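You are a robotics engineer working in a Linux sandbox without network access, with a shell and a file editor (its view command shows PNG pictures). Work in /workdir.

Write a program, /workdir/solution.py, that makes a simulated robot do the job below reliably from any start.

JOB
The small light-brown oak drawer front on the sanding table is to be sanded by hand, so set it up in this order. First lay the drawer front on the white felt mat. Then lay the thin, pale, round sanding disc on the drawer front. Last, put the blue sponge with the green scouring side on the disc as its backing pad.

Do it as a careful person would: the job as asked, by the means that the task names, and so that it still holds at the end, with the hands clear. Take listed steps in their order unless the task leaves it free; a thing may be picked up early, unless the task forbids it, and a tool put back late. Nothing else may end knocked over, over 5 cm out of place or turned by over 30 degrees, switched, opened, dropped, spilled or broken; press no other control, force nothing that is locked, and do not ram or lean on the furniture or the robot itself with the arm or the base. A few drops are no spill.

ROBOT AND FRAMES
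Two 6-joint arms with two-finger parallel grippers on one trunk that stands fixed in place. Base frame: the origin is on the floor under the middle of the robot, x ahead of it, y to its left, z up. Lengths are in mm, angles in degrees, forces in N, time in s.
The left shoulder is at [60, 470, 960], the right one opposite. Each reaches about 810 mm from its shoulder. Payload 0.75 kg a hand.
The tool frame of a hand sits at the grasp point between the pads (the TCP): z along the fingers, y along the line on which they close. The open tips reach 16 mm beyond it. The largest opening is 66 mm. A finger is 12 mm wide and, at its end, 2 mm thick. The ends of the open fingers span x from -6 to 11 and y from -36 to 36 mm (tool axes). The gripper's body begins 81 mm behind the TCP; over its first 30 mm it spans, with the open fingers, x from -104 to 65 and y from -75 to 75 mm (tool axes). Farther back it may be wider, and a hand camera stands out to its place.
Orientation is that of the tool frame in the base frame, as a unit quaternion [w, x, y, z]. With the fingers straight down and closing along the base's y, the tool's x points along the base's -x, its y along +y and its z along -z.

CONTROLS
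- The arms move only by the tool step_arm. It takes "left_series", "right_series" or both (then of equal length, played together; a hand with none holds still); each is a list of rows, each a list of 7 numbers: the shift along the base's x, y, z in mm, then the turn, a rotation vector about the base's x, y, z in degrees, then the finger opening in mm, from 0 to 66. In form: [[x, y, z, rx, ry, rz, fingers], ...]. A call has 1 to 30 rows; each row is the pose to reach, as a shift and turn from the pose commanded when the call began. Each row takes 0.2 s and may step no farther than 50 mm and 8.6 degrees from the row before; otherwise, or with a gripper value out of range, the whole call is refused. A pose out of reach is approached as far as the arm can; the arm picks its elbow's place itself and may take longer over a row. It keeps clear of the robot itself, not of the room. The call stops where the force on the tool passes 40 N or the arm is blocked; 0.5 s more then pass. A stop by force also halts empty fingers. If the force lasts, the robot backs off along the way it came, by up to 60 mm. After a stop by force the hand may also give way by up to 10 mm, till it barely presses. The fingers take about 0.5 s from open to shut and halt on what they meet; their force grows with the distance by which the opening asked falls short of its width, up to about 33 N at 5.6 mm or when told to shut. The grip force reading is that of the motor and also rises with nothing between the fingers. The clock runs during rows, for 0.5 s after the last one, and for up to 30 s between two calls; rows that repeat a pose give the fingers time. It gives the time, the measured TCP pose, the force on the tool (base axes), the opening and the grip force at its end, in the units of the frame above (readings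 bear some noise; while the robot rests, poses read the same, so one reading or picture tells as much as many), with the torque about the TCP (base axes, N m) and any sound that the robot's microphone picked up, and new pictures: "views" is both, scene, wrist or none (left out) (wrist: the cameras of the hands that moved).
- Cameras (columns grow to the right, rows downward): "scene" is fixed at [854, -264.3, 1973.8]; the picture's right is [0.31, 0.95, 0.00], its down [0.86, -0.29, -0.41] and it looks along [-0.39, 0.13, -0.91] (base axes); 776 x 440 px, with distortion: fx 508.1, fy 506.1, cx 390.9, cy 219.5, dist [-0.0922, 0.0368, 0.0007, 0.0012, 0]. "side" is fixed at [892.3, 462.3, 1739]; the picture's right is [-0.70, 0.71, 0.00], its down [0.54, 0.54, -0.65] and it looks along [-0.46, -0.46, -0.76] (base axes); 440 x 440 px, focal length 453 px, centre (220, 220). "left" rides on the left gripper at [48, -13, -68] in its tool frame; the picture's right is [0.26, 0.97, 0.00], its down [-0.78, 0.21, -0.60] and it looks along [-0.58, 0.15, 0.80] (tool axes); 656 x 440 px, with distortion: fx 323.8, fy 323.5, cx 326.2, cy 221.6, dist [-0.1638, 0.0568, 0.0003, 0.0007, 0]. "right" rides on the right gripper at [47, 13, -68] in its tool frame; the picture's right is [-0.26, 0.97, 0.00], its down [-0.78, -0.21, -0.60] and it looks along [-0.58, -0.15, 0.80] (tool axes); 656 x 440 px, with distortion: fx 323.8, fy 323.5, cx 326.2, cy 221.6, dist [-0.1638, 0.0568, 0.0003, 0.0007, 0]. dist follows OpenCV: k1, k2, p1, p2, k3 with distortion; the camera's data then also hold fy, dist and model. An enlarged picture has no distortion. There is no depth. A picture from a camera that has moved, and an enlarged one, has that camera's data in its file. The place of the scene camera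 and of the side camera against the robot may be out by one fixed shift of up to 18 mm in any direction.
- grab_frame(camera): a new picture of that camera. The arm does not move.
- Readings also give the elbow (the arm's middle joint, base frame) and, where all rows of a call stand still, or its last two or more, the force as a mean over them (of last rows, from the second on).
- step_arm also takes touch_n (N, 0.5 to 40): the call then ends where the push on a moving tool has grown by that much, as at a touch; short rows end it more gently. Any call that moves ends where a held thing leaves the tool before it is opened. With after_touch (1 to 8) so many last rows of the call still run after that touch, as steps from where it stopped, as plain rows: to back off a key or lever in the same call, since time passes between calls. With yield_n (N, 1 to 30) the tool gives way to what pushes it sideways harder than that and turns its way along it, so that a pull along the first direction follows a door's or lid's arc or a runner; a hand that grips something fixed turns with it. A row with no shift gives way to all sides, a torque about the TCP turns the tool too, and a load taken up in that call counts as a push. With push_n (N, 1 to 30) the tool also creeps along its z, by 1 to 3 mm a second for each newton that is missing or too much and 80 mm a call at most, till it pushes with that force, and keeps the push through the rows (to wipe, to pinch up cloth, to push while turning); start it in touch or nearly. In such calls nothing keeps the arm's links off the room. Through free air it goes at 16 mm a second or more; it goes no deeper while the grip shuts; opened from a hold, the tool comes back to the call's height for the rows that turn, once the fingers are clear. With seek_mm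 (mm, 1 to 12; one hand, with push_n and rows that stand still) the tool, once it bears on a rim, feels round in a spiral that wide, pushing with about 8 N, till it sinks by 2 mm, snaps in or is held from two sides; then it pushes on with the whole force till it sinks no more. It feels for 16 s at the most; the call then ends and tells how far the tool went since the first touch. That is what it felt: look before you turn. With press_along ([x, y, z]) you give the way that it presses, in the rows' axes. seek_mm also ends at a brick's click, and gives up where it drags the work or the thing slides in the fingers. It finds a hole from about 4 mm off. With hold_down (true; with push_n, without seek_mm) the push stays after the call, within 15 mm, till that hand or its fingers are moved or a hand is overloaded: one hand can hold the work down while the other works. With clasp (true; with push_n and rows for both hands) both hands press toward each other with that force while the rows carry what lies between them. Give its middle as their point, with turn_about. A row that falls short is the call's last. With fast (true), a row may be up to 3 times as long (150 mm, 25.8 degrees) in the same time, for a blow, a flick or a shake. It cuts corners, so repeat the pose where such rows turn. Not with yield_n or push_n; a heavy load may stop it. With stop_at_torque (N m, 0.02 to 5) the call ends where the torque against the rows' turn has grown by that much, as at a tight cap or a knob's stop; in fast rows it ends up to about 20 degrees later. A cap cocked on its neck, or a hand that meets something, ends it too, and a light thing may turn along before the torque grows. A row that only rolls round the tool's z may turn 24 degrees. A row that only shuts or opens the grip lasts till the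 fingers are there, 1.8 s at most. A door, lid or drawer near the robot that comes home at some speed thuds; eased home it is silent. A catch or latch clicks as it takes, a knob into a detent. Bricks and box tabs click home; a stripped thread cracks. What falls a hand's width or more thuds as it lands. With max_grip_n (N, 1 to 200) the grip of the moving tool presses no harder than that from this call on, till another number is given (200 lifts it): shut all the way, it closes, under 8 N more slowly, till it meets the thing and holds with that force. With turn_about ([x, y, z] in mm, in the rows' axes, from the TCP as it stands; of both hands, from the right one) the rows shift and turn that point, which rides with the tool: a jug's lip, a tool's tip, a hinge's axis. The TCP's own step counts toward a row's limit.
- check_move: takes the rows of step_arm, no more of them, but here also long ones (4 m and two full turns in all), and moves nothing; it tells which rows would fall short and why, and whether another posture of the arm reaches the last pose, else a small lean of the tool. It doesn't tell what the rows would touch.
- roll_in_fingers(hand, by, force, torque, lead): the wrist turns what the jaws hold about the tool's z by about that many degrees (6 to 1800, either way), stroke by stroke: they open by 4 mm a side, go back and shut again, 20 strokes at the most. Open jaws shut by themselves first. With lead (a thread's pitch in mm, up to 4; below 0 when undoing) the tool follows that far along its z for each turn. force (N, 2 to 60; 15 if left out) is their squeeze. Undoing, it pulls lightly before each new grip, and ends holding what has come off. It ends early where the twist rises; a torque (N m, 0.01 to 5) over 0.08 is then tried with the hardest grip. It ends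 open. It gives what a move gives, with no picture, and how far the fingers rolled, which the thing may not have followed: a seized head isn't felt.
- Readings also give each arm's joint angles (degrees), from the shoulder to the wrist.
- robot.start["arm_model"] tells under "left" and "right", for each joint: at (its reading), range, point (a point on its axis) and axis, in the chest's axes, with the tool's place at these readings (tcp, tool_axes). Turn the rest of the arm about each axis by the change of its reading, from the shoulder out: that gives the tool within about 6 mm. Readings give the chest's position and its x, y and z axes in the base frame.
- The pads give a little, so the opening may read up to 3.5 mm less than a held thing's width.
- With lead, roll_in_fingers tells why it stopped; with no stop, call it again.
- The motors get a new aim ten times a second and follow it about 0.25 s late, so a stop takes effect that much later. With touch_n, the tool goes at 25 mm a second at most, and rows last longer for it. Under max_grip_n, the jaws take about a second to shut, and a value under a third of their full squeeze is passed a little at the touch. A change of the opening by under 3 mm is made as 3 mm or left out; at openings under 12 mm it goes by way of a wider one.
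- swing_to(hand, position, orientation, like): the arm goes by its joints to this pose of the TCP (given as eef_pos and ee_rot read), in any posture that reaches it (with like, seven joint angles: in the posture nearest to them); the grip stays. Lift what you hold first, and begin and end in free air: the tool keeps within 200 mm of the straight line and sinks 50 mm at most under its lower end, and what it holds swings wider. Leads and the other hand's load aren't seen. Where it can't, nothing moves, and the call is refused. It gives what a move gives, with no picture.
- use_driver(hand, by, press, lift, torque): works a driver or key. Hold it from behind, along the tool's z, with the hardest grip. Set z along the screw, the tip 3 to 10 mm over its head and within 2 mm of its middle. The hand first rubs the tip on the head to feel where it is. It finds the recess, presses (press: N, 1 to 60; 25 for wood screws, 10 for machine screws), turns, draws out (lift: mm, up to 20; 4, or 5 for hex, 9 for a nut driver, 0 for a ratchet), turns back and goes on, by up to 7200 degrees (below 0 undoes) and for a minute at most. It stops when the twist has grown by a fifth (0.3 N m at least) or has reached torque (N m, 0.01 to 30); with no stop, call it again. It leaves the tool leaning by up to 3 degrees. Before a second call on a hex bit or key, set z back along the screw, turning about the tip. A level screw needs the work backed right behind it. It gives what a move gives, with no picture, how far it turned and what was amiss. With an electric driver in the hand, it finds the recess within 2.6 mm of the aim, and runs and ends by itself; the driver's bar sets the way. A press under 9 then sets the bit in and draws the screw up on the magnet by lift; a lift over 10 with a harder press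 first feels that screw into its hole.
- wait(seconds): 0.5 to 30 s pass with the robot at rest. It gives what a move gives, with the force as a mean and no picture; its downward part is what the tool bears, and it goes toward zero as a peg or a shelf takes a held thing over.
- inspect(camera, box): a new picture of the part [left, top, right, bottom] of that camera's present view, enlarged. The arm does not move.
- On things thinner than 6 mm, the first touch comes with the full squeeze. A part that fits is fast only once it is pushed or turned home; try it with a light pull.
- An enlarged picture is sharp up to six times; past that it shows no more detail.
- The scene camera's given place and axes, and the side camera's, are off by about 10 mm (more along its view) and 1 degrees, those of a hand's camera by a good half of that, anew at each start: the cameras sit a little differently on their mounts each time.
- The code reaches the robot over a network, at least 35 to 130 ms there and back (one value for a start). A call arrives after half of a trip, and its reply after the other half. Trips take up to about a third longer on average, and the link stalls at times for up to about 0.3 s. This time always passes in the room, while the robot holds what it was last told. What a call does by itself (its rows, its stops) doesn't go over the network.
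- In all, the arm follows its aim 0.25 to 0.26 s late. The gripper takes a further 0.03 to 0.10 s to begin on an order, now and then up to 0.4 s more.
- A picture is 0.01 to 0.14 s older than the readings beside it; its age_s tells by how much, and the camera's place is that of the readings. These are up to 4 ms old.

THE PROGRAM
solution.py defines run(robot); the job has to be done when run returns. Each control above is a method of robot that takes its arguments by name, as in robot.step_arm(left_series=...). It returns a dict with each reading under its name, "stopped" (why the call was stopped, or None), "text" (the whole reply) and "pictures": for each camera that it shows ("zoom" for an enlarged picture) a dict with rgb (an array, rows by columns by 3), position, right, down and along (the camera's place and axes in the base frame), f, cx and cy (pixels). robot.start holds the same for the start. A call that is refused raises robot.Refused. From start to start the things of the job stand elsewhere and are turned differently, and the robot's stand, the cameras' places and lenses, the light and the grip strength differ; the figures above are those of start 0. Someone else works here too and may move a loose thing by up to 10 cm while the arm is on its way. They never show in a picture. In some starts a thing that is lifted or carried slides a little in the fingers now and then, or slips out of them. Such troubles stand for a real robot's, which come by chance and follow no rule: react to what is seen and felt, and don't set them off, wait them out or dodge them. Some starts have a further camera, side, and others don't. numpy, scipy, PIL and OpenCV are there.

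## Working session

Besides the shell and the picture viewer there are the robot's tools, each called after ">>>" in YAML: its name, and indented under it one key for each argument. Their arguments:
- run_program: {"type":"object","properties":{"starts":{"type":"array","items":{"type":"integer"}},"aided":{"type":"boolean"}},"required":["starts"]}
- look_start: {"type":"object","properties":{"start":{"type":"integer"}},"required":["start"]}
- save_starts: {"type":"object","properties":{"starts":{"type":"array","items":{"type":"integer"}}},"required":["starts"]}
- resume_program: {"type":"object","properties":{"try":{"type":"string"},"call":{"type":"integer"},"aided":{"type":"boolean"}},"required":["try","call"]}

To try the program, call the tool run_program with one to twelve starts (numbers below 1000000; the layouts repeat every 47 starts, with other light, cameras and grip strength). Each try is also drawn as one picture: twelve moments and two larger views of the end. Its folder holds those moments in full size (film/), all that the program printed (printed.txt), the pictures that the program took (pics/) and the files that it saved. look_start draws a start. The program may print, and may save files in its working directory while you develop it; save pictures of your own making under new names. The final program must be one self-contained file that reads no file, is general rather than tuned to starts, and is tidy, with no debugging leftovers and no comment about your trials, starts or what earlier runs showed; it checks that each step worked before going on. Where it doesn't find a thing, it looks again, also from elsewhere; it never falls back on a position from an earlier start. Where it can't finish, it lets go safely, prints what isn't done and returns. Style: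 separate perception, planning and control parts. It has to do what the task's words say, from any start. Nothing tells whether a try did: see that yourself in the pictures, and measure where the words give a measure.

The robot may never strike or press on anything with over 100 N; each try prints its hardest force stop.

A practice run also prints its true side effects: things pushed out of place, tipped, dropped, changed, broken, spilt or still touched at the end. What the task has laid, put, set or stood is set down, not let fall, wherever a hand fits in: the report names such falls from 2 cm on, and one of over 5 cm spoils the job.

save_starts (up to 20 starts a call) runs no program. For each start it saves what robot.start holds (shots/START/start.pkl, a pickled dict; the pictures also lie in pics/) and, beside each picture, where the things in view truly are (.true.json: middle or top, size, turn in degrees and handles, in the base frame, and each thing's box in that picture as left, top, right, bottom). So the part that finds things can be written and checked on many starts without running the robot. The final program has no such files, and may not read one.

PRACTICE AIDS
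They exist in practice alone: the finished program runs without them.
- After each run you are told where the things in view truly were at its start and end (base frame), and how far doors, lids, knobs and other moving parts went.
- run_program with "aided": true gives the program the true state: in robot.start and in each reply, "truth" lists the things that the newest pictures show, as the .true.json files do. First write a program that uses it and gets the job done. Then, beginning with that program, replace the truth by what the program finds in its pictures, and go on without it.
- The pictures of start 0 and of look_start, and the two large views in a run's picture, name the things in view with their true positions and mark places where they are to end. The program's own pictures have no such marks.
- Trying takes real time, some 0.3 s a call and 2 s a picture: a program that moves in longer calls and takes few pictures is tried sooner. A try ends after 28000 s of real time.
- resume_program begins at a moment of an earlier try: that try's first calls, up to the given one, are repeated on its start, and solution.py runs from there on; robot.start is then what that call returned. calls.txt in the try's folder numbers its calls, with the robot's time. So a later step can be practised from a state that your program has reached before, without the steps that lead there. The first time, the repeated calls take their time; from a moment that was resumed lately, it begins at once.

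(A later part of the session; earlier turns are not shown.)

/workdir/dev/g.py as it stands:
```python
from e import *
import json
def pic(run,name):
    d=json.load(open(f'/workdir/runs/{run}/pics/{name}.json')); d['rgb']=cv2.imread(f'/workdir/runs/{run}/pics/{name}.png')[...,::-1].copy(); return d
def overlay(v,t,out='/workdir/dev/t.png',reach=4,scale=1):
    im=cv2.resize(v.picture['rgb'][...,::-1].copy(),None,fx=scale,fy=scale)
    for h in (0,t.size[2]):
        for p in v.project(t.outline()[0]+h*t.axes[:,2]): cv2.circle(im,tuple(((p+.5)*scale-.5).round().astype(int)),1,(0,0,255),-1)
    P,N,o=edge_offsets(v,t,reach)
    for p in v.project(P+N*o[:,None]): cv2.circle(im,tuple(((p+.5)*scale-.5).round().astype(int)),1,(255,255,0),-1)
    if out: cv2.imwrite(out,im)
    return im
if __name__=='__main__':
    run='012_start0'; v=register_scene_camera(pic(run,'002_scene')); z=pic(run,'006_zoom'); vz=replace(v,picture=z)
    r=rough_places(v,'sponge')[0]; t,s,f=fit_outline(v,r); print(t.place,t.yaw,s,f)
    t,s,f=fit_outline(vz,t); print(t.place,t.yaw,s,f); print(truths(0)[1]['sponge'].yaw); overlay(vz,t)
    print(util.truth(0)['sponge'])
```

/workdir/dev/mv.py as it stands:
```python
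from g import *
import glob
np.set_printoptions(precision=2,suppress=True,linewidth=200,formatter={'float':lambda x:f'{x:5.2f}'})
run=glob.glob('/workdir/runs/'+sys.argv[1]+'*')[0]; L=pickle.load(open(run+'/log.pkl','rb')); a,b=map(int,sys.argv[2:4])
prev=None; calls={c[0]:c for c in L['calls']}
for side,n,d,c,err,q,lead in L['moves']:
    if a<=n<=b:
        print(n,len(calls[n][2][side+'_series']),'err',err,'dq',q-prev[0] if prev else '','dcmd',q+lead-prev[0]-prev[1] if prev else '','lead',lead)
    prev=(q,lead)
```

```bash
cd /workdir/runs/015_start0; sed -n '9,$p' dbg.txt | grep -v 'mat \[ 60' | cut -c1-165
```

```text
  look #10 True True dp [-1.  -0.7  0.7] dR [-2.   1.1  3. ]
STEP drag_front #10 t6.4
  fingers (42,) #11 t8.2 r tip [  32.2 -282.1  128. ] op 42.0 gf 0.0 F [-20.5, -12.9, -12.2] q [31 26 53 -3 98 31]
  travel #12 t9.2 r tip [  65.9 -335.1  108.7] op 42.0 gf 0.0 F [24.3, 11.5, 9.0] q [25 22 64 -6 85 14] 
  look #13 True True dp [-1.  -0.8  0.1] dR [-2.2  0.6  3.3]
  sight front [ 100.5 -266.1    0. ] yaw 8.5 0.42 11.0 true [ 103.5 -265. ] z[ 0. 21.] yaw 8.0 tilt 0
  reach 5 err [-0.2 -0.9 -0.1] #18 t13.5 r tip [ 104.9 -334.4  110.9] op 42.0 gf 0.0 F [-11.4, -5.3, -10.3] q [23 29 52 -5 87 12]
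  look #19 True True dp [-0.7 -0.8  0.2] dR [-2.2  0.6  3.3]
  sight front [ 100.9 -266.3    0. ] yaw 8.5 0.32 6.0 true [ 103.5 -265. ] z[ 0. 21.] yaw 8.0 tilt 0
  reach 2 err [ 0.3 -0.2 -0.1] #21 t15.7 r tip [ 111.  -331.7   70.9] op 42.0 gf 0.0 F [4.7, 2.6, 8.3] q [23 29 60 -5 80 12]
  look #22 True True dp [-0.9 -0.9 -0. ] dR [-2.3  0.6  3.5]
  sight front [ 100.8 -266.1    0. ] yaw 8.5 0.33 10.0 true [ 103.5 -265. ] z[ 0. 21.] yaw 8.0 tilt 0
  reach 1 err [ 0.2 -0.9  0.2] #23 t17.1 r tip [ 110.8 -332.3   29.3] op 42.0 gf 0.0 F [5.2, 1.8, 7.5] q [23 30 66 -6 73 13]
  follow C err [0.6 0.2 2.5] #24 t18.3 r tip [ 111.3 -331.2   17.6] op 41.6 gf 0.0 F [14.4, 6.1, 16.9] q [23 30 68 -6 70 13]
  fingers (0,) #25 t19.7 r tip [ 111.3 -329.3   17.5] op 17.7 gf 33.3 F [6.6, 4.2, 11.9] q [24 30 68 -5 70 13]
  follow C err [ 2.7 -6.2 -1. ] #26 t22.7 r tip [  70.7 -280.3   18.1] op 17.7 gf 33.2 F [22.2, 8.5, 1.8] q [32 28 71 -9 71 31]
  fingers (42,) #27 t24.1 r tip [  67.5 -276.7   18.3] op 41.6 gf 0.1 F [10.7, 6.6, -0.8] q [32 28 71 -9 72 31]
  follow   err [-0.9 -0.5 -6.8] #28 t25.4 r tip [  66.6 -277.1   51.5] op 41.6 gf 0.0 F [-2.1, -1.7, -8.7] q [32 27 66 -9 78 30]
  follow   err [-1.   1.3  1.1] #29 t26.6 r tip [  59.9 -279.2  131.1] op 41.6 gf 0.0 F [-19.3, -11.8, -11.2] q [32 27 51 -8 93 28]
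  travel #30 t28.4 r tip [-163.9 -527.4  186.2] op 41.6 gf 0.0 F [12.0, 0.9, 7.4] q [  2 -23 101  -2 102  -2] 
SURVEY #30-35 t28.4
    front [  74.4 -213.3    0. ] yaw -1.5 true [  74.5 -213. ] z[ 0. 21.] yaw -2.0 tilt 0
    disc [166.6 150.8   0. ] yaw -90.0 true [166.5 150. ] z[0. 2.] yaw -77.0 tilt 0
    sponge [105.2 297.5   0. ] yaw -61.8 true [105.5 296. ] z[32.] yaw None tilt None
STEP carry_front #35 t28.4
  fingers (48,) #36 t30.7 r tip [-166.2 -528.1  185.3] op 47.7 gf 0.0 F [6.8, 1.6, 1.5] q [  2 -23 101  -2 102  -2]
  travel #37 t34.9 r tip [ -29.3 -335.2  128.6] op 47.7 gf 0.1 F [3.7, 1.0, 7.2] q [  54   -3  140   61  -68 -130] 
  look #38 True True dp [  1.  -10.3  -3.6] dR [-1.7  1.9  3.4]
  reach 1 err [-0.8  1.4  1.5] #39 t36.2 r tip [ -31.4 -334.2   86.5] op 47.7 gf 0.1 F [3.2, 2.8, 7.1] q [  56    5  142   59  -73 -121]
  look #40 True True dp [  0.9 -10.7  -3.5] dR [-1.5  2.   3.2]
  follow   err [-0.1 -1.7 -0.5] #41 t38.6 r tip [ -93.6 -210.6   84.5] op 47.7 gf 0.0 F [-1.8, -13.3, 3.5] q [  77   17  123   78  -82 -133]
  reach 2 err [ 1.  -1.4 -0.8] #43 t40.8 r tip [ -92.5 -210.3    7.2] op 47.7 gf 0.1 F [2.6, 8.1, -0.6] q [  77   30  122   77  -85 -120]
  held #44 front [  74.4 -213.3    0. ] yaw -1.5 exp [  74.4 -213.3    0. ] 0.86 32.0 true [  74.5 -213. ] z[ 0. 21.] yaw -2.0 tilt 0
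  reach 2 err [ 1.1  0.6 -0.7] #46 t43.4 r tip [ -29.4 -209.9    7.3] op 47.7 gf 0.0 F [-3.8, -5.5, -7.0] q [  67   32  118   69  -79 -121]
  fingers (0,) #47 t44.8 r tip [ -29.2 -210.4    6.4] op 16.1 gf 32.9 F [-1.0, -1.3, -2.0] q [  67   31  118   69  -79 -122]
  reach 2 err [0.5 0.5 0.1] #49 t47.5 r tip [ -30.  -210.    29.6] op 16.1 gf 33.0 F [-0.9, -2.3, -16.9] q [  67   28  118   69  -78 -124]
  follow   err [-0.5 -1.   3.3] #50 t48.9 r tip [ -35.2 -148.2   32.8] op 16.1 gf 32.8 F [-5.1, -16.2, 0.1] q [  71   34  105   73  -78 -132]
  follow   err [-0.7 -0.5 -1.9] #51 t50.2 r tip [-40.  -85.   27.6] op 16.1 gf 33.0 F [-4.8, -18.9, 0.3] q [  74   42   89   77  -78 -140]
  follow   err [ 0.7 -3.2 -1. ] #52 t51.6 r tip [-43.4 -25.   28.5] op 16.1 gf 32.7 F [-6.7, -24.5, -0.7] q [  76   51   71   80  -77 -151]
  held #53 front [ 60.9 -19.7  20.1] yaw 1.5 exp [ 61.6 -25.3  20.1] 0.85 36.0 true [ 61.5 -21. ] z[17. 53.] yaw 1.0 tilt 3
  reach 7 err [ 0.  -2.7 -7.9] #60 t57.5 r tip [-43.3 -29.8  20.6] op 16.1 gf 32.7 F [-3.1, -9.9, -1.0] q [  76   51   72   81  -77 -151]
  fingers (48,) #61 t58.9 r tip [-43.4 -27.7  24.2] op 48.3 gf 0.1 F [-0.7, -0.7, 0.3] q [  76   51   72   80  -77 -151]
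  follow   err [ 2.7  3.6 40.5] #62 t60.9 r tip [-111.7  -24.    64.7] op 48.6 gf 1.0 F [5.1, 24.5, -11.1] q [  83   46   75   82  -84 -149]
PRINT #62 Setback: right hand stopped in row 1 (right hand): the force on the tool passed its limit at 40 N (the readings are from after the stop); the commanded pos
  follow   err [-0.3  3.2 -1.7] #63 t62.0 r tip [-112.   -20.8  128.3] op 48.6 gf 1.5 F [-0.2, -2.2, -10.3] q [  83   40   72   83  -83 -157]
  travel #64 t66.4 r tip [-163.  -536.6  181.9] op 48.3 gf 0.2 F [10.3, 1.2, 6.2] q [  2 -24 102  -1 101  -2] 
SURVEY #64-73 t66.4
    front [ 84.2 -43.4   5.5] yaw 6.7 true [ 83.5 -44. ] z[ 5. 27.] yaw 7.0 tilt 0
    disc [166.5 150.8   0. ] yaw -90.0 true [166.5 150. ] z[0. 2.] yaw -77.0 tilt 0
    sponge [105.2 297.4   0. ] yaw -61.8 true [105.5 296. ] z[32.] yaw None tilt None
STEP carry_front #73 t66.4
  fingers (48,) #74 t69.2 r tip [-163.8 -536.9  181.6] op 48.3 gf 0.0 F [8.8, 1.5, 4.5] q [  2 -24 102  -1 101  -2]
  travel #75 t73.2 r tip [ -18.7 -180.2  128.1] op 48.3 gf 0.0 F [2.9, 1.3, 6.5] q [  65   14  115   66  -65 -138] 
  look #76 True True dp [ 3.1 -9.1 -4. ] dR [-1.9  1.8  3.4]
  reach 1 err [-0.3 -0.7  2. ] #77 t74.6 r tip [ -20.4 -181.3   87. ] op 48.3 gf 0.1 F [2.1, 2.9, 6.2] q [  65   19  118   63  -69 -131]
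  look #78 True True dp [ 3.3 -9.7 -3.7] dR [-1.6  1.9  3.5]
  follow   err [-0.4  0.1 -3.7] #79 t76.8 r tip [-83.  -62.8  81.3] op 48.3 gf 0.1 F [-2.4, -17.3, 2.9] q [  79   34   93   76  -76 -145]
  reach 1 err [0.2 0.2 0.2] #80 t78.3 r tip [-82.5 -62.7  13.7] op 48.3 gf 0.1 F [-3.0, -13.6, 6.7] q [  79   41   93   75  -77 -137]
  held #81 front [ 84.2 -43.4   5.5] yaw 6.7 exp [ 84.2 -43.4   5.5] 0.81 27.0 true [ 83.5 -44. ] z[ 5. 27.] yaw 7.0 tilt 0
  reach 6 err [-0.2  0.6  0. ] #87 t84.3 r tip [-20.3 -55.   13.5] op 48.3 gf 0.1 F [-2.1, -2.3, -8.7] q [  72   45   87   70  -71 -138]
  fingers (0,) #88 t90.3 r tip [-19.6 -56.   12. ] op 20.1 gf 33.5 F [-0.2, -1.9, -8.3] q [  72   45   87   71  -71 -138]
  reach 2 err [-0.3 -1.7 -0.9] #90 t92.7 r tip [-20.4 -57.3  28.6] op 20.1 gf 33.5 F [9.0, 22.8, -17.2] q [  72   43   87   71  -71 -140]
  follow   err [-1.2  0.4 10.8] #91 t93.7 r tip [-33.5 -39.2  39.8] op 20.1 gf 32.5 F [-4.3, -21.9, 0.1] q [  74   45   80   76  -74 -145]
  follow   err [-1.  -0.3  0.2] #92 t94.7 r tip [-45.  -22.1  29.7] op 20.1 gf 33.2 F [-4.9, -24.3, 0.4] q [  76   51   70   81  -78 -152]
  held #93 front [ 58.8 -20.   21.4] yaw 0.6 exp [ 59.9 -22.9  21.4] 0.97 41.0 true [ 59.5 -22. ] z[20. 54.] yaw 0.0 tilt 3
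  reach 3 err [ 0.5  0.3 -1.7] #96 t97.2 r tip [-42.4 -23.7  28. ] op 20.1 gf 32.9 F [1.8, 2.3, -12.9] q [  76   51   70   81  -78 -152]
  follow C err [0.8 1.3 9.2] #97 t98.8 r tip [-42.2 -22.6  20. ] op 20.1 gf 33.0 F [-5.0, -24.4, 1.2] q [  76   52   69   80  -78 -150]
  fingers (48,) #98 t100.2 r tip [-42.5 -20.5  25.2] op 48.3 gf 0.1 F [-0.9, -4.7, 0.4] q [  76   52   69   79  -78 -149]
  follow   err [ 2.5  0.8 11. ] #99 t101.9 r tip [-111.   -19.8   36.2] op 48.3 gf 0.5 F [3.5, 20.6, -10.1] q [  83   50   74   82  -85 -148]
  follow   err [-2.4  0.4  4.5] #100 t103.3 r tip [-113.4  -19.4  134.5] op 48.3 gf 0.1 F [-1.6, -2.3, -8.0] q [  84   40   72   83  -84 -159]
  travel #101 t107.7 r tip [-161.6 -535.6  181.8] op 48.3 gf 0.1 F [10.3, 1.8, 5.8] q [  2 -24 102  -2 101  -2] 
SURVEY #101-111 t107.7
    front [ 41.7 -22.3   5.5] yaw 1.5 true [ 43.5 -22. ] z[ 6. 27.] yaw 1.0 tilt 0
    disc [166.6 150.9   0. ] yaw -90.0 true [166.5 150. ] z[0. 2.] yaw -77.0 tilt 0
    sponge [105.2 297.5   0. ] yaw -61.8 true [105.5 296. ] z[32.] yaw None tilt None
  travel #112 t111.1 l tip [ 16.  166.7 123.3] op 65.9 gf 0.1 F [-18.7, 11.8, -10.7] q [32 26 52 -2 99 31] 
  fingers (66,) #113 t112.3 l tip [ 17.  166.3 122.9] op 65.9 gf 0.2 F [-7.5, 5.1, -2.8] q [32 26 53 -3 98 31]
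  look #114 True True dp [ 0.4 -1.5  1.4] dR [-1.  -2.9  2.2]
STEP rake #114 t112.3
  fingers (40,) #115 t114.1 l tip [ 31.1 160.6 127.6] op 40.1 gf 0.1 F [7.2, -2.4, 6.6] q [32 26 53 -3 98 31]
  travel #116 t115.7 l tip [118.5 150.5 105.6] op 40.1 gf 0.1 F [18.7, -11.9, 4.6] q [ 35  20  76 -27  54  47] 
  look #117 True True dp [-1.9 -6.9  7.8] dR [ 0.8 -2.9  4. ]
  sight disc [165.8 150.9   0. ] yaw -90.0 0.58 15.1 true [166.5 150. ] z[0. 2.] yaw -77.0 tilt 0
  reach 2 err [-0.7  1.  -1.6] #119 t117.9 l tip [115.1 151.8  60.4] op 40.1 gf 0.0 F [-14.2, 11.9, -2.9] q [ 35  20  86 -35  43  59]
  look #120 True True dp [-2.7 -9.6  6.8] dR [ 1.3 -2.6  4.3]
  sight disc [164.5 150.9   0. ] yaw -90.0 0.62 11.0 true [166.5 150. ] z[0. 2.] yaw -77.0 tilt 0
  follow   err [-2.  -0.9 -3.7] #121 t120.1 l tip [238.8 150.   33.3] op 40.1 gf 0.1 F [-24.9, 13.5, -5.2] q [ 28  45  49 -26  51  43]
  reach 5 err [-0.6 -0.8 -1.1] #126 t124.2 l tip [240.3 150.2  12.4] op 40.1 gf 0.0 F [-3.7, 1.7, -3.1] q [ 28  46  52 -26  47  44]
  follow C err [1.2 0.1 8.3] #127 t125.6 l tip [242.1 151.    4.8] op 39.9 gf 0.1 F [-2.0, 1.6, 8.4] q [ 28  46  54 -28  45  46]
  follow C err [2.2 1.3 9.8] #128 t129.4 l tip [ 89.5 152.2   6.4] op 40.1 gf 0.0 F [15.4, -9.7, -0.4] q [ 37  20  99 -48  34  76]
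  follow   err [ 0.7 -1.2  4.5] #129 t130.6 l tip [ 92.3 149.7  33. ] op 40.1 gf 0.1 F [-0.6, -0.2, -8.6] q [ 37  18  95 -43  38  69]
  follow   err [-0.9  1.4  1.6] #130 t131.9 l tip [ 91.4 151.1 131.6] op 40.1 gf 0.0 F [-0.8, 0.8, -8.4] q [ 37  13  84 -33  52  55]
  travel #131 t133.8 l tip [-166.7  403.   193.1] op 40.1 gf 0.1 F [11.7, -0.8, 7.2] q [  1 -21 100  -1 105   5] 
SURVEY #131-141 t133.8
    front [ 41.7 -22.4   5.5] yaw 1.5 true [ 43.5 -22. ] z[ 6. 27.] yaw 1.0 tilt 0
    disc [ 25.5 149.8   0. ] yaw -90.0 true [ 25.5 149. ] z[0. 2.] yaw -82.0 tilt 0
    sponge [105.2 297.5   0. ] yaw -61.8 true [105.5 296. ] z[32.] yaw None tilt None
STEP carry_disc #141 t133.8
  fingers (30,) #142 t136.8 l tip [-168.2  403.1  192.7] op 30.0 gf 0.1 F [11.0, -1.5, 6.9] q [  1 -21 100  -1 105   5]
  travel #143 t141.0 l tip [-13.9 189.5 128. ] op 30.0 gf 0.1 F [4.6, -1.8, 4.1] q [  55    3  134   64  -69 -124] 
  look #144 True True dp [-10.1 -14.1  10.5] dR [-1.7 -2.7  2.3]
  reach 1 err [ 0.2 -1.6  1.4] #145 t142.4 l tip [-14.8 188.2  86.4] op 30.0 gf 0.1 F [0.4, -2.2, 6.0] q [  53    9  135   62  -70 -119]
  look #146 True True dp [ -9.6 -16.1   8.7] dR [-1.7 -2.9  2.2]
  follow   err [1.4 1.2 0.6] #147 t143.8 l tip [-53.6 151.   85.6] op 30.0 gf 0.0 F [-3.9, 12.2, 3.6] q [  64   10  133   72  -75 -122]
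  reach 1 err [-1.  -1.5  0.6] #148 t145.4 l tip [-56.  148.4   1.6] op 30.0 gf 0.0 F [-3.4, 8.8, 6.4] q [  64   27  133   69  -81 -107]
  held #149 disc [ 25.4 149.9   0. ] yaw -90.0 exp [ 25.5 149.8   0. ] 1.00 30.0 true [ 25.5 149. ] z[0. 2.] yaw -82.0 tilt 0
  reach 1 err [-0.5 -0.3 -0.6] #150 t146.9 l tip [-15.5 149.5   0.4] op 30.0 gf 0.0 F [-7.5, 8.5, 5.8] q [  57   28  129   63  -77 -108]
  fingers (0,) #151 t148.2 l tip [-13.8 148.5   2.1] op 1.1 gf 32.9 F [-3.9, 6.9, 6.1] q [  57   28  128   63  -77 -109]
  reach 1 err [ 0.9  0.1 -0.3] #152 t149.7 l tip [ -2.2 149.9  39.2] op 0.9 gf 33.3 F [-3.5, 1.2, -9.5] q [  55   22  128   63  -73 -115]
  follow   err [-1.5 -1.4 -0.9] #153 t153.1 l tip [21.9  7.9 80.4] op 0.9 gf 32.6 F [-11.0, 7.1, 1.5] q [ 36  13 107 -79 -19 -20]
  look #154 False False dp [ -9.6 -16.1   8.7] dR [-1.7 -2.9  2.2]
  reach 1 err [ 0.3 -0.5 -1.5] #155 t154.0 l tip [23.8  8.8 79.9] op 0.9 gf 33.1 F [0.0, 0.2, -6.5] q [ 36  13 107 -82 -19 -17]
  held #156 disc [ 40.5 -17.6  62.2] yaw -150.5 exp [ 41.9 -22.8  62.2] 0.63 13.7 true [ 37.5 -17. ] z[18. 88.] yaw -143.0 tilt 27
  reach 2 err [1.  0.9 0.1] #158 t155.7 l tip [28.4  0.7 81.4] op 0.9 gf 33.4 F [-11.0, 8.0, 2.5] q [ 37  15 105 -82 -18 -16]
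  follow C err [1.3 1.6 6.7] #159 t157.2 l tip [28.7  1.3 76. ] op 1.1 gf 33.1 F [1.6, 0.7, 8.4] q [ 37  15 106 -75 -19 -23]
  fingers (16,) #160 t158.6 l tip [26.5 -0.4 68.1] op 16.1 gf 0.0 F [2.4, -0.3, 4.0] q [ 37  16 106 -75 -19 -23]
  follow   err [-0.6 -1.4  5. ] #161 t161.9 l tip [ 4.7 38.7 44.5] op 15.8 gf 0.0 F [10.5, -10.4, -3.1] q [ 34  12 118 -59 -24 -42]
  fingers (30,) #162 t163.3 l tip [ 4.3 38.9 50.4] op 29.3 gf 0.0 F [8.2, -9.7, 0.5] q [ 34  12 118 -59 -25 -42]
  follow   err [-0.   1.  -3.2] #163 t164.7 l tip [-14.1  72.   47.2] op 29.8 gf 0.0 F [10.5, -8.6, -4.5] q [ 31   7 125 -59 -28 -45]
  follow   err [ 0.2 -0.6  2.1] #164 t165.9 l tip [-13.9  71.3 132.1] op 29.8 gf 0.2 F [-1.0, 0.5, -7.3] q [ 31  -2 118 -92 -23  -8]
  travel #165 t169.2 l tip [-173.5  395.7  195.2] op 29.8 gf 0.0 F [12.9, -0.3, 6.5] q [ -1 -21  99   2 105   1] 
SURVEY #165-175 t169.2
    front [ 40.9 -21.9   5.5] yaw 1.3 true [ 42.5 -22. ] z[ 6. 27.] yaw 1.0 tilt 0
    disc [ 36.3 -15.2  26.5] yaw -90.0 true [ 35.5 -15. ] z[21. 31.] yaw -140.0 tilt 3
    sponge [105.2 297.5   0. ] yaw -61.8 true [105.5 296. ] z[32.] yaw None tilt None
STEP put_sponge #175 t169.2
  fingers (66,) #176 t172.4 l tip [-174.6  396.8  194.7] op 65.7 gf 0.1 F [7.4, 0.1, 4.0] q [ -2 -21 100   2 105   1]
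  travel #177 t174.0 l tip [ 77.  341.3 122.4] op 65.7 gf 0.1 F [-17.9, -1.4, -5.5] q [ -4  16  74  25  82 -65] 
  look #178 True True dp [-1.7  1.  -2.5] dR [-1.5  1.9  3.1]
  sight sponge [104.1 298.1   0. ] yaw -61.9 0.80 11.0 true [105.5 296. ] z[32.] yaw None tilt None
  reach 1 err [-1.1  0.2 -1.5] #179 t175.6 l tip [106.8 291.2  90.5] op 65.7 gf 0.2 F [1.2, 1.5, 4.9] q [  3  19  76  29  72 -62]
  look #180 True True dp [-2.3 -0.3 -2.8] dR [-1.5  1.6  3.4]
  sight sponge [103.6 297.7   0. ] yaw -61.7 0.59 11.0 true [105.5 296. ] z[32.] yaw None tilt None
  reach 1 err [ 0.9 -0.6  0.9] #181 t176.8 l tip [108.3 290.   54.9] op 65.7 gf 0.1 F [3.9, 0.5, 6.6] q [  3  20  81  30  65 -65]
  look #182 True True dp [-2.9 -0.7 -3. ] dR [-1.2  1.7  3.8]
  sight sponge [103.  297.9   0. ] yaw -62.0 0.73 11.0 true [105.5 296. ] z[32.] yaw None tilt None
  reach 1 err [ 0.1 -0.8  0.1] #183 t178.2 l tip [106.9 289.9  40.1] op 65.7 gf 0.1 F [3.8, -1.3, 6.7] q [  3  20  83  31  63 -67]
  reach 2 err [-1.1  0.  -0.1] #185 t180.3 l tip [105.6 290.8  25.9] op 65.9 gf 0.2 F [14.2, -1.3, -0.9] q [  3  21  85  32  62 -68]
  reach 7 err [0.5 0.3 1.2] #192 t186.2 l tip [107.2 291.    9.7] op 65.7 gf 0.1 F [5.0, -0.3, 3.5] q [  3  22  87  32  59 -70]
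  fingers (0, 8) #193 t190.2 l tip [105.  290.8   7.4] op 25.3 gf 4.9 F [-3.7, 0.1, 0.2] q [  3  22  87  32  59 -70]
  reach 1 err [ 0.   0.3 -2.6] #194 t191.5 l tip [106.8 291.   46.4] op 25.3 gf 4.5 F [-1.7, -0.3, -9.1] q [  3  21  82  30  65 -66]
  follow   err [-0.8 -0.1 -1.6] #195 t192.9 l tip [ 89.9 213.   45.4] op 25.3 gf 5.1 F [19.6, -3.0, 1.0] q [ 14  18  86  27  57 -51]
  follow   err [0.2 0.9 2. ] #196 t194.3 l tip [ 74.7 136.   49.7] op 25.3 gf 5.2 F [-16.0, 7.5, -2.8] q [ 25  19  84  20  51 -34]
  follow   err [0.3 0.5 0.3] #197 t195.7 l tip [58.6 57.6 48.6] op 25.3 gf 4.8 F [-14.6, 11.9, -3.5] q [ 35  23  78  11  49 -14]
  follow   err [-1.2 -0.5 -0.5] #198 t197.1 l tip [ 40.9 -21.3  48.5] op 25.3 gf 5.1 F [-16.0, 16.5, -6.5] q [45 31 65  1 52  5]
  look #199 True True dp [-3.5 -7.2  4.1] dR [-0.9 -1.8  4. ]
  held #200 sponge [ 32.8 -37.1  46.6] yaw -33.8 exp [ 34.9 -22.7  46.6] 0.38 6.0 true [ 42.5 -26. ] z[115.] yaw None tilt None
  reach 7 err [-1.3  1.2 -5.4] #207 t203.3 l tip [43.  -5.2 43.6] op 25.3 gf 4.9 F [17.3, -15.9, 3.0] q [43 31 66  1 56  3]
  follow C err [0.7 0.  0.7] #208 t204.6 l tip [45.  -6.4 35.7] op 25.3 gf 5.0 F [4.6, -3.1, 6.6] q [43 31 67  2 54  3]
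  fingers (66,) #209 t205.9 l tip [45.2 -5.9 34.1] op 65.4 gf 0.0 F [-6.3, 5.5, 0.9] q [43 31 67  1 54  3]
  follow   err [-0.6 -0.5 -1.5] #210 t207.7 l tip [44.6 -6.3 77.6] op 65.4 gf 0.1 F [-2.7, 1.7, -9.1] q [43 31 59  2 62  3]
  follow   err [0.5 0.8 4.8] #211 t208.7 l tip [ 43.2  -3.7 134.8] op 65.4 gf 0.0 F [-19.1, 18.2, -11.3] q [43 31 48  1 73  3]
  travel #212 t210.7 l tip [-167.2  404.4  190.5] op 65.4 gf 0.0 F [10.5, -1.7, 7.5] q [ -1 -22 100   1 104   3] 
SURVEY #212-220 t210.7
    front [ 40.9 -21.9   5.5] yaw 1.3 true [ 42.5 -22. ] z[ 6. 27.] yaw 1.0 tilt 0
    disc [ 36.3 -15.4  26.5] yaw -90.0 true [ 35.5 -15. ] z[21. 31.] yaw -140.0 tilt 3
    None true [47.5 -8. ] z[93.] yaw None tilt None
SURVEY #220-228 t210.7
    front [ 40.9 -21.9   5.5] yaw 1.3 true [ 42.5 -22. ] z[ 6. 27.] yaw 1.0 tilt 0
    disc [ 36.3 -15.4  26.5] yaw -90.0 true [ 35.5 -15. ] z[21. 31.] yaw -140.0 tilt 3
    None true [47.5 -8. ] z[93.] yaw None tilt None
PRINT #228 Setback: can't find the sponge
PRINT #228 Not done.
```

View /workdir/runs/015_start0/film.png

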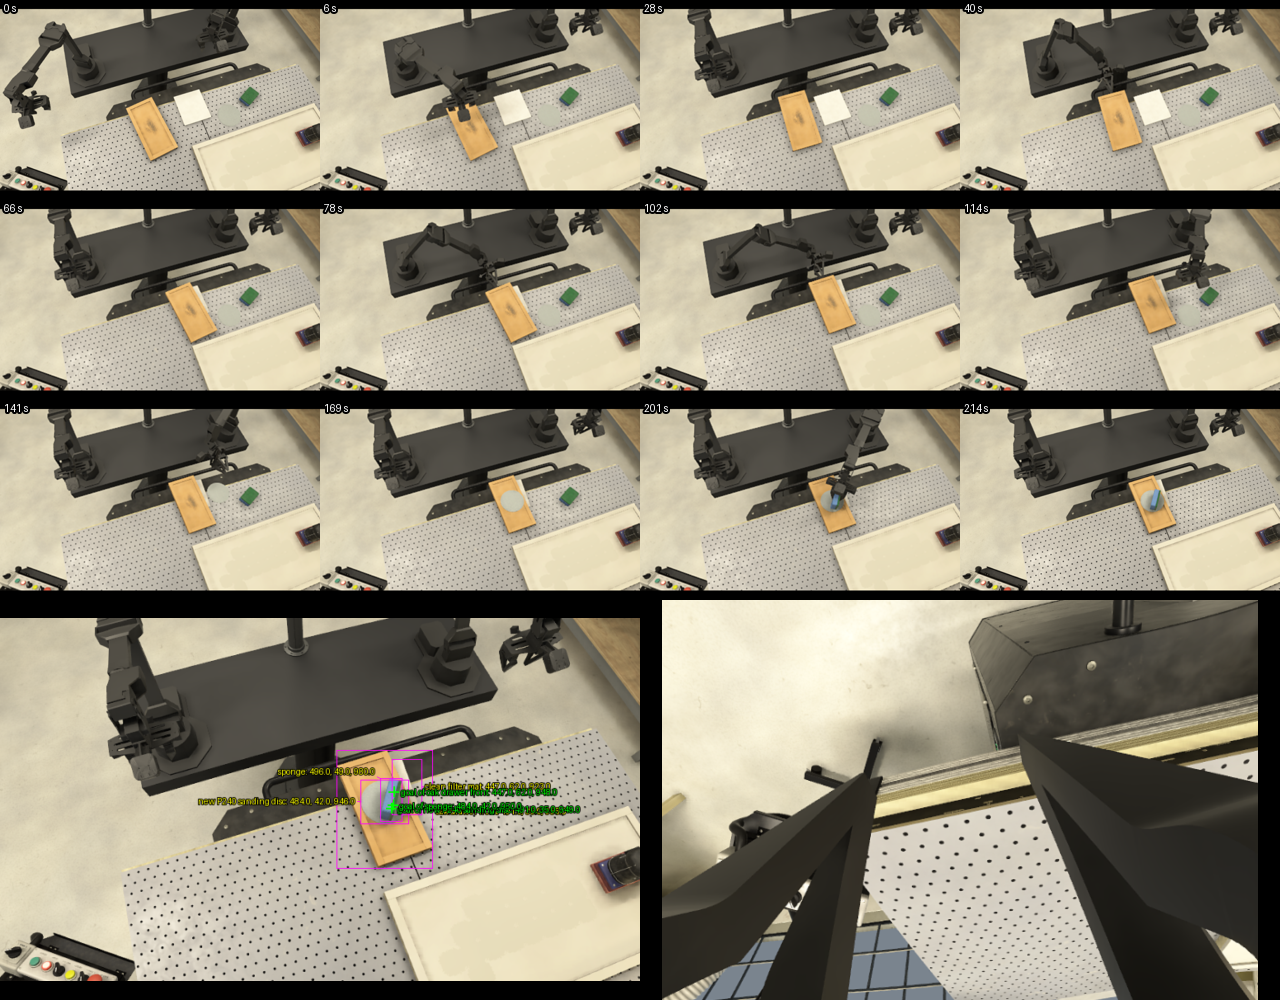

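```bash
cd /workdir/dev; python mv.py 015 45 62 | cut -c1-175; python mv.py 015 183 208 | cut -c1-175; cd ../runs/015_start0; ls pics | grep png | tail -22 | tr '\n' ' '; ls film
```

```text
45 6 err [-1.05 -0.69 -1.94] dq [-9.66  1.84 -3.75 -9.05  5.18 -0.75] dcmd [-10.01  2.61 -5.19 -9.28  5.81 -1.15] lead [-0.19 -0.06 -1.00 -0.21  0.21 -0.10]
46 1 err [ 1.12  0.58 -0.71] dq [-0.13  0.08 -0.82  0.48  0.20 -0.31] dcmd [-0.03 -2.06 -0.34  0.57  0.12 -0.16] lead [-0.09 -2.20 -0.53 -0.11  0.14  0.04]
48 4 err [-1.07 -3.59 -13.06] dq [ 0.05 -2.89  1.43  0.94  1.74 -3.01] dcmd [ 0.21 -3.82  1.90 -0.11  1.18 -3.08] lead [ 0.06 -3.13 -0.05 -1.16 -0.43 -0.02]
49 3 err [ 0.53  0.55  0.12] dq [-0.02 -0.85 -0.84 -0.59 -0.60  0.06] dcmd [-0.10 -0.92 -1.72 -0.65 -1.17  0.29] lead [-0.01 -3.20 -0.94 -1.22 -1.00  0.21]
50 4 err [-0.46 -0.98  3.26] dq [ 3.93  5.84 -13.25  4.23  0.29 -7.55] dcmd [ 4.01  8.25 -13.53  4.66  0.88 -7.90] lead [ 0.07 -0.79 -1.23 -0.78 -0.40 -0.14]
51 4 err [-0.65 -0.48 -1.90] dq [ 3.09  8.45 -16.33  3.92 -0.03 -8.53] dcmd [ 2.97  8.01 -15.99  3.59  0.49 -8.72] lead [-0.05 -1.23 -0.88 -1.10  0.12 -0.33]
52 4 err [ 0.72 -3.16 -1.00] dq [ 2.08  8.54 -18.16  3.12  1.10 -10.55] dcmd [ 2.22  8.97 -19.07  3.03  1.06 -10.59] lead [ 0.09 -0.80 -1.79 -1.20  0.08 -0.37]
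54 1 err [-0.02  2.02 -2.43] dq [-0.01  0.14  0.16 -0.04  0.12  0.30] dcmd [-0.28 -2.27  1.87 -0.52 -0.32  0.65] lead [-0.18 -3.22 -0.08 -1.68 -0.35 -0.02]
55 1 err [ 0.07  0.02 -5.59] dq [-0.06  0.01  0.69 -0.19 -0.06  0.26] dcmd [ 0.02 -0.51  0.61 -0.06 -0.22  0.11] lead [-0.09 -3.74 -0.17 -1.55 -0.51 -0.18]
56 1 err [ 0.47  0.59 -3.82] dq [-0.01 -0.05 -0.38  0.25  0.05 -0.47] dcmd [ 0.09 -0.52 -1.12  0.37 -0.02 -0.24] lead [ 0.01 -4.20 -0.91 -1.43 -0.58  0.06]
57 1 err [ 0.37  0.60 -3.22] dq [ 0.00 -0.09  0.09 -0.08  0.01  0.19] dcmd [ 0.02 -0.47  1.03 -0.40 -0.12  0.56] lead [ 0.02 -4.59  0.03 -1.75 -0.71  0.43]
58 1 err [ 0.26  0.07 -3.23] dq [ 0.01 -0.02  0.05  0.06 -0.11  0.12] dcmd [-0.01 -0.38  0.20  0.00 -0.14  0.13] lead [ 0.01 -4.95  0.19 -1.81 -0.74  0.43]
59 1 err [ 0.24 -0.89 -2.59] dq [-0.00  0.01  0.04 -0.09 -0.32  0.29] dcmd [-0.01 -0.36  0.16 -0.13  0.17 -0.11] lead [-0.00 -5.31  0.31 -1.84 -0.24  0.03]
62 7 err [ 2.70  3.57 40.53] dq [ 7.42 -5.27  4.21  1.49 -6.86  1.33] dcmd [ 7.84 -2.36  4.98  4.49 -6.78  1.52] lead [ 0.43 -2.40  1.08  1.15 -0.16  0.23]
183 3 err [ 0.08 -0.77  0.11] dq [-0.11  0.55  2.03  0.81 -2.03 -1.91] dcmd [-0.23  0.52  2.05  0.64 -2.03 -1.42] lead [-0.15 -0.29  0.28  0.36 -0.54  0.16]
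184 3 err [ 1.19 -0.52  0.02] dq [-0.06  0.80  1.59  0.78 -2.20 -0.87] dcmd [ 0.06  0.68  1.68  0.48 -2.03 -0.90] lead [-0.04 -0.42  0.38  0.07 -0.37  0.13]
185 1 err [-1.12  0.05 -0.10] dq [ 0.01 -0.17  0.14 -0.34  0.42  0.07] dcmd [ 0.08 -2.03  0.07 -0.70  0.69  0.05] lead [ 0.03 -2.28  0.30 -0.29 -0.10  0.11]
186 3 err [ 1.93  0.49  4.71] dq [ 0.02  0.73  1.49  0.71 -2.78 -1.55] dcmd [-0.02  2.93  1.91  1.29 -3.23 -1.88] lead [-0.01 -0.08  0.72  0.29 -0.55 -0.23]
187 1 err [-3.59  0.25 -5.01] dq [-0.03  0.28  1.38  0.40 -0.33 -0.49] dcmd [-0.03  0.34  0.34  0.23  0.49 -0.34] lead [-0.01 -0.01 -0.32  0.11  0.27 -0.07]
188 1 err [ 0.67  1.35  0.08] dq [-0.02  0.11 -1.24 -0.60  0.45  0.29] dcmd [ 0.04 -0.27 -2.14 -0.58  0.39  0.39] lead [ 0.04 -0.39 -1.21  0.13  0.21  0.03]
189 1 err [ 0.72 -1.04  0.53] dq [ 0.03 -0.04  0.24  0.87 -0.24 -0.49] dcmd [ 0.02 -1.07  1.30  0.82 -0.45 -0.24] lead [ 0.03 -1.42 -0.15  0.08  0.00  0.29]
190 1 err [ 0.16  2.18 -0.93] dq [-0.04 -0.07  0.08 -1.01 -0.05  0.95] dcmd [-0.04  0.39 -0.75 -0.85  0.40  0.60] lead [ 0.03 -0.97 -0.98  0.25  0.45 -0.06]
191 1 err [ 0.69 -0.72  1.42] dq [ 0.03  0.03 -0.25  0.84  0.27 -0.60] dcmd [ 0.06  0.62 -0.35  0.97  0.24 -0.83] lead [ 0.06 -0.38 -1.08  0.38  0.42 -0.28]
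192 1 err [ 0.47  0.27  1.20] dq [-0.00  0.02 -0.11 -0.41  0.17  0.05] dcmd [-0.05 -0.30  1.10 -0.67 -0.33  0.16] lead [ 0.01 -0.70  0.13  0.12 -0.07 -0.18]
194 4 err [ 0.05  0.28 -2.62] dq [-0.01 -1.53 -5.01 -2.00  6.30  4.18] dcmd [-0.03 -3.34 -5.55 -1.78  6.14  4.16] lead [-0.01 -2.51 -0.41  0.33 -0.23 -0.20]
195 4 err [-0.77 -0.08 -1.64] dq [10.83 -2.50  4.10 -3.31 -8.88 14.17] dcmd [10.97 -2.43  4.72 -3.54 -9.03 14.40] lead [ 0.13 -2.43  0.22  0.10 -0.38  0.04]
196 4 err [ 0.20  0.87  2.02] dq [10.93  0.65 -1.73 -6.81 -5.47 17.30] dcmd [11.11  2.79 -2.91 -7.10 -5.49 17.87] lead [ 0.31 -0.29 -0.96 -0.19 -0.40  0.60]
197 4 err [ 0.33  0.46  0.26] dq [10.54  4.32 -6.51 -9.42 -1.91 19.61] dcmd [10.72  4.38 -6.60 -9.86 -1.76 20.13] lead [ 0.48 -0.24 -1.05 -0.63 -0.26  1.12]
198 4 err [-1.22 -0.51 -0.48] dq [ 9.68  7.51 -12.17 -10.41  2.93 19.50] dcmd [ 9.53  7.81 -12.87 -10.27  3.98 18.99] lead [ 0.33  0.07 -1.75 -0.49  0.79  0.60]
201 2 err [ 0.29 -2.30  1.97] dq [-1.78  0.18 -0.62  0.73  3.87 -2.03] dcmd [-2.26 -0.29 -0.15  1.34  3.86 -2.61] lead [-0.15 -0.41 -1.28  0.12  0.78  0.02]
202 1 err [-1.10  0.53 -1.27] dq [-0.17  0.00  0.35  0.20  0.48 -0.20] dcmd [-0.20 -1.55  1.57  0.21 -0.29 -0.35] lead [-0.19 -1.96 -0.06  0.13  0.01 -0.13]
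203 1 err [-0.73  1.25 -2.58] dq [-0.12  0.07  0.11  0.15 -0.05 -0.28] dcmd [ 0.06 -0.12  0.12 -0.18 -0.49 -0.15] lead [-0.01 -2.15 -0.04 -0.20 -0.42  0.01]
204 1 err [ 1.49 -0.41 -1.13] dq [ 0.03 -0.11  0.22 -0.18 -1.08  0.11] dcmd [ 0.16 -0.19 -0.44 -0.21 -0.44  0.24] lead [ 0.12 -2.22 -0.70 -0.23  0.22  0.14]
205 1 err [ 0.50  1.23 -1.96] dq [-0.01  0.02 -0.06 -0.14  0.62 -0.02] dcmd [-0.01  0.13 -0.64  0.28  1.16 -0.06] lead [ 0.12 -2.11 -1.29  0.19  0.77  0.09]
206 1 err [ 0.58  0.07  3.34] dq [ 0.01  0.00 -0.99  0.19  0.89  0.08] dcmd [ 0.01 -0.16 -0.15  0.18 -0.17  0.03] lead [ 0.12 -2.27 -0.44  0.18 -0.29  0.04]
207 1 err [-1.30  1.23 -5.37] dq [ 0.04 -0.02  1.58  0.02 -1.19  0.04] dcmd [-0.02 -0.10  1.95 -0.22 -0.86 -0.09] lead [ 0.06 -2.35 -0.07 -0.06  0.03 -0.09]
208 3 err [ 0.70  0.03  0.65] dq [-0.07  0.38  1.06  0.13 -1.96 -0.20] dcmd [-0.06  2.21  1.30  0.09 -2.10 -0.16] lead [ 0.08 -0.52  0.16 -0.09 -0.10 -0.05]
200_zoom.png 203_left.png 205_left.png 207_left.png 226_left.png 227_zoom.png 241_scene.png 242_zoom.png 243_zoom.png 244_zoom.png 245_zoom.png 246_zoom.png 247_zoom.png 248_zoom.png 249_scene.png 250_zoom.png 251_zoom.png 252_zoom.png 253_zoom.png 254_zoom.png 255_zoom.png 256_zoom.png 00_0s.png
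01_6s.png
02_28s.png
03_40s.png
04_66s.png
05_78s.png
06_102s.png
07_114s.png
08_141s.png
09_169s.png
10_201s.png
11_214s.png
```

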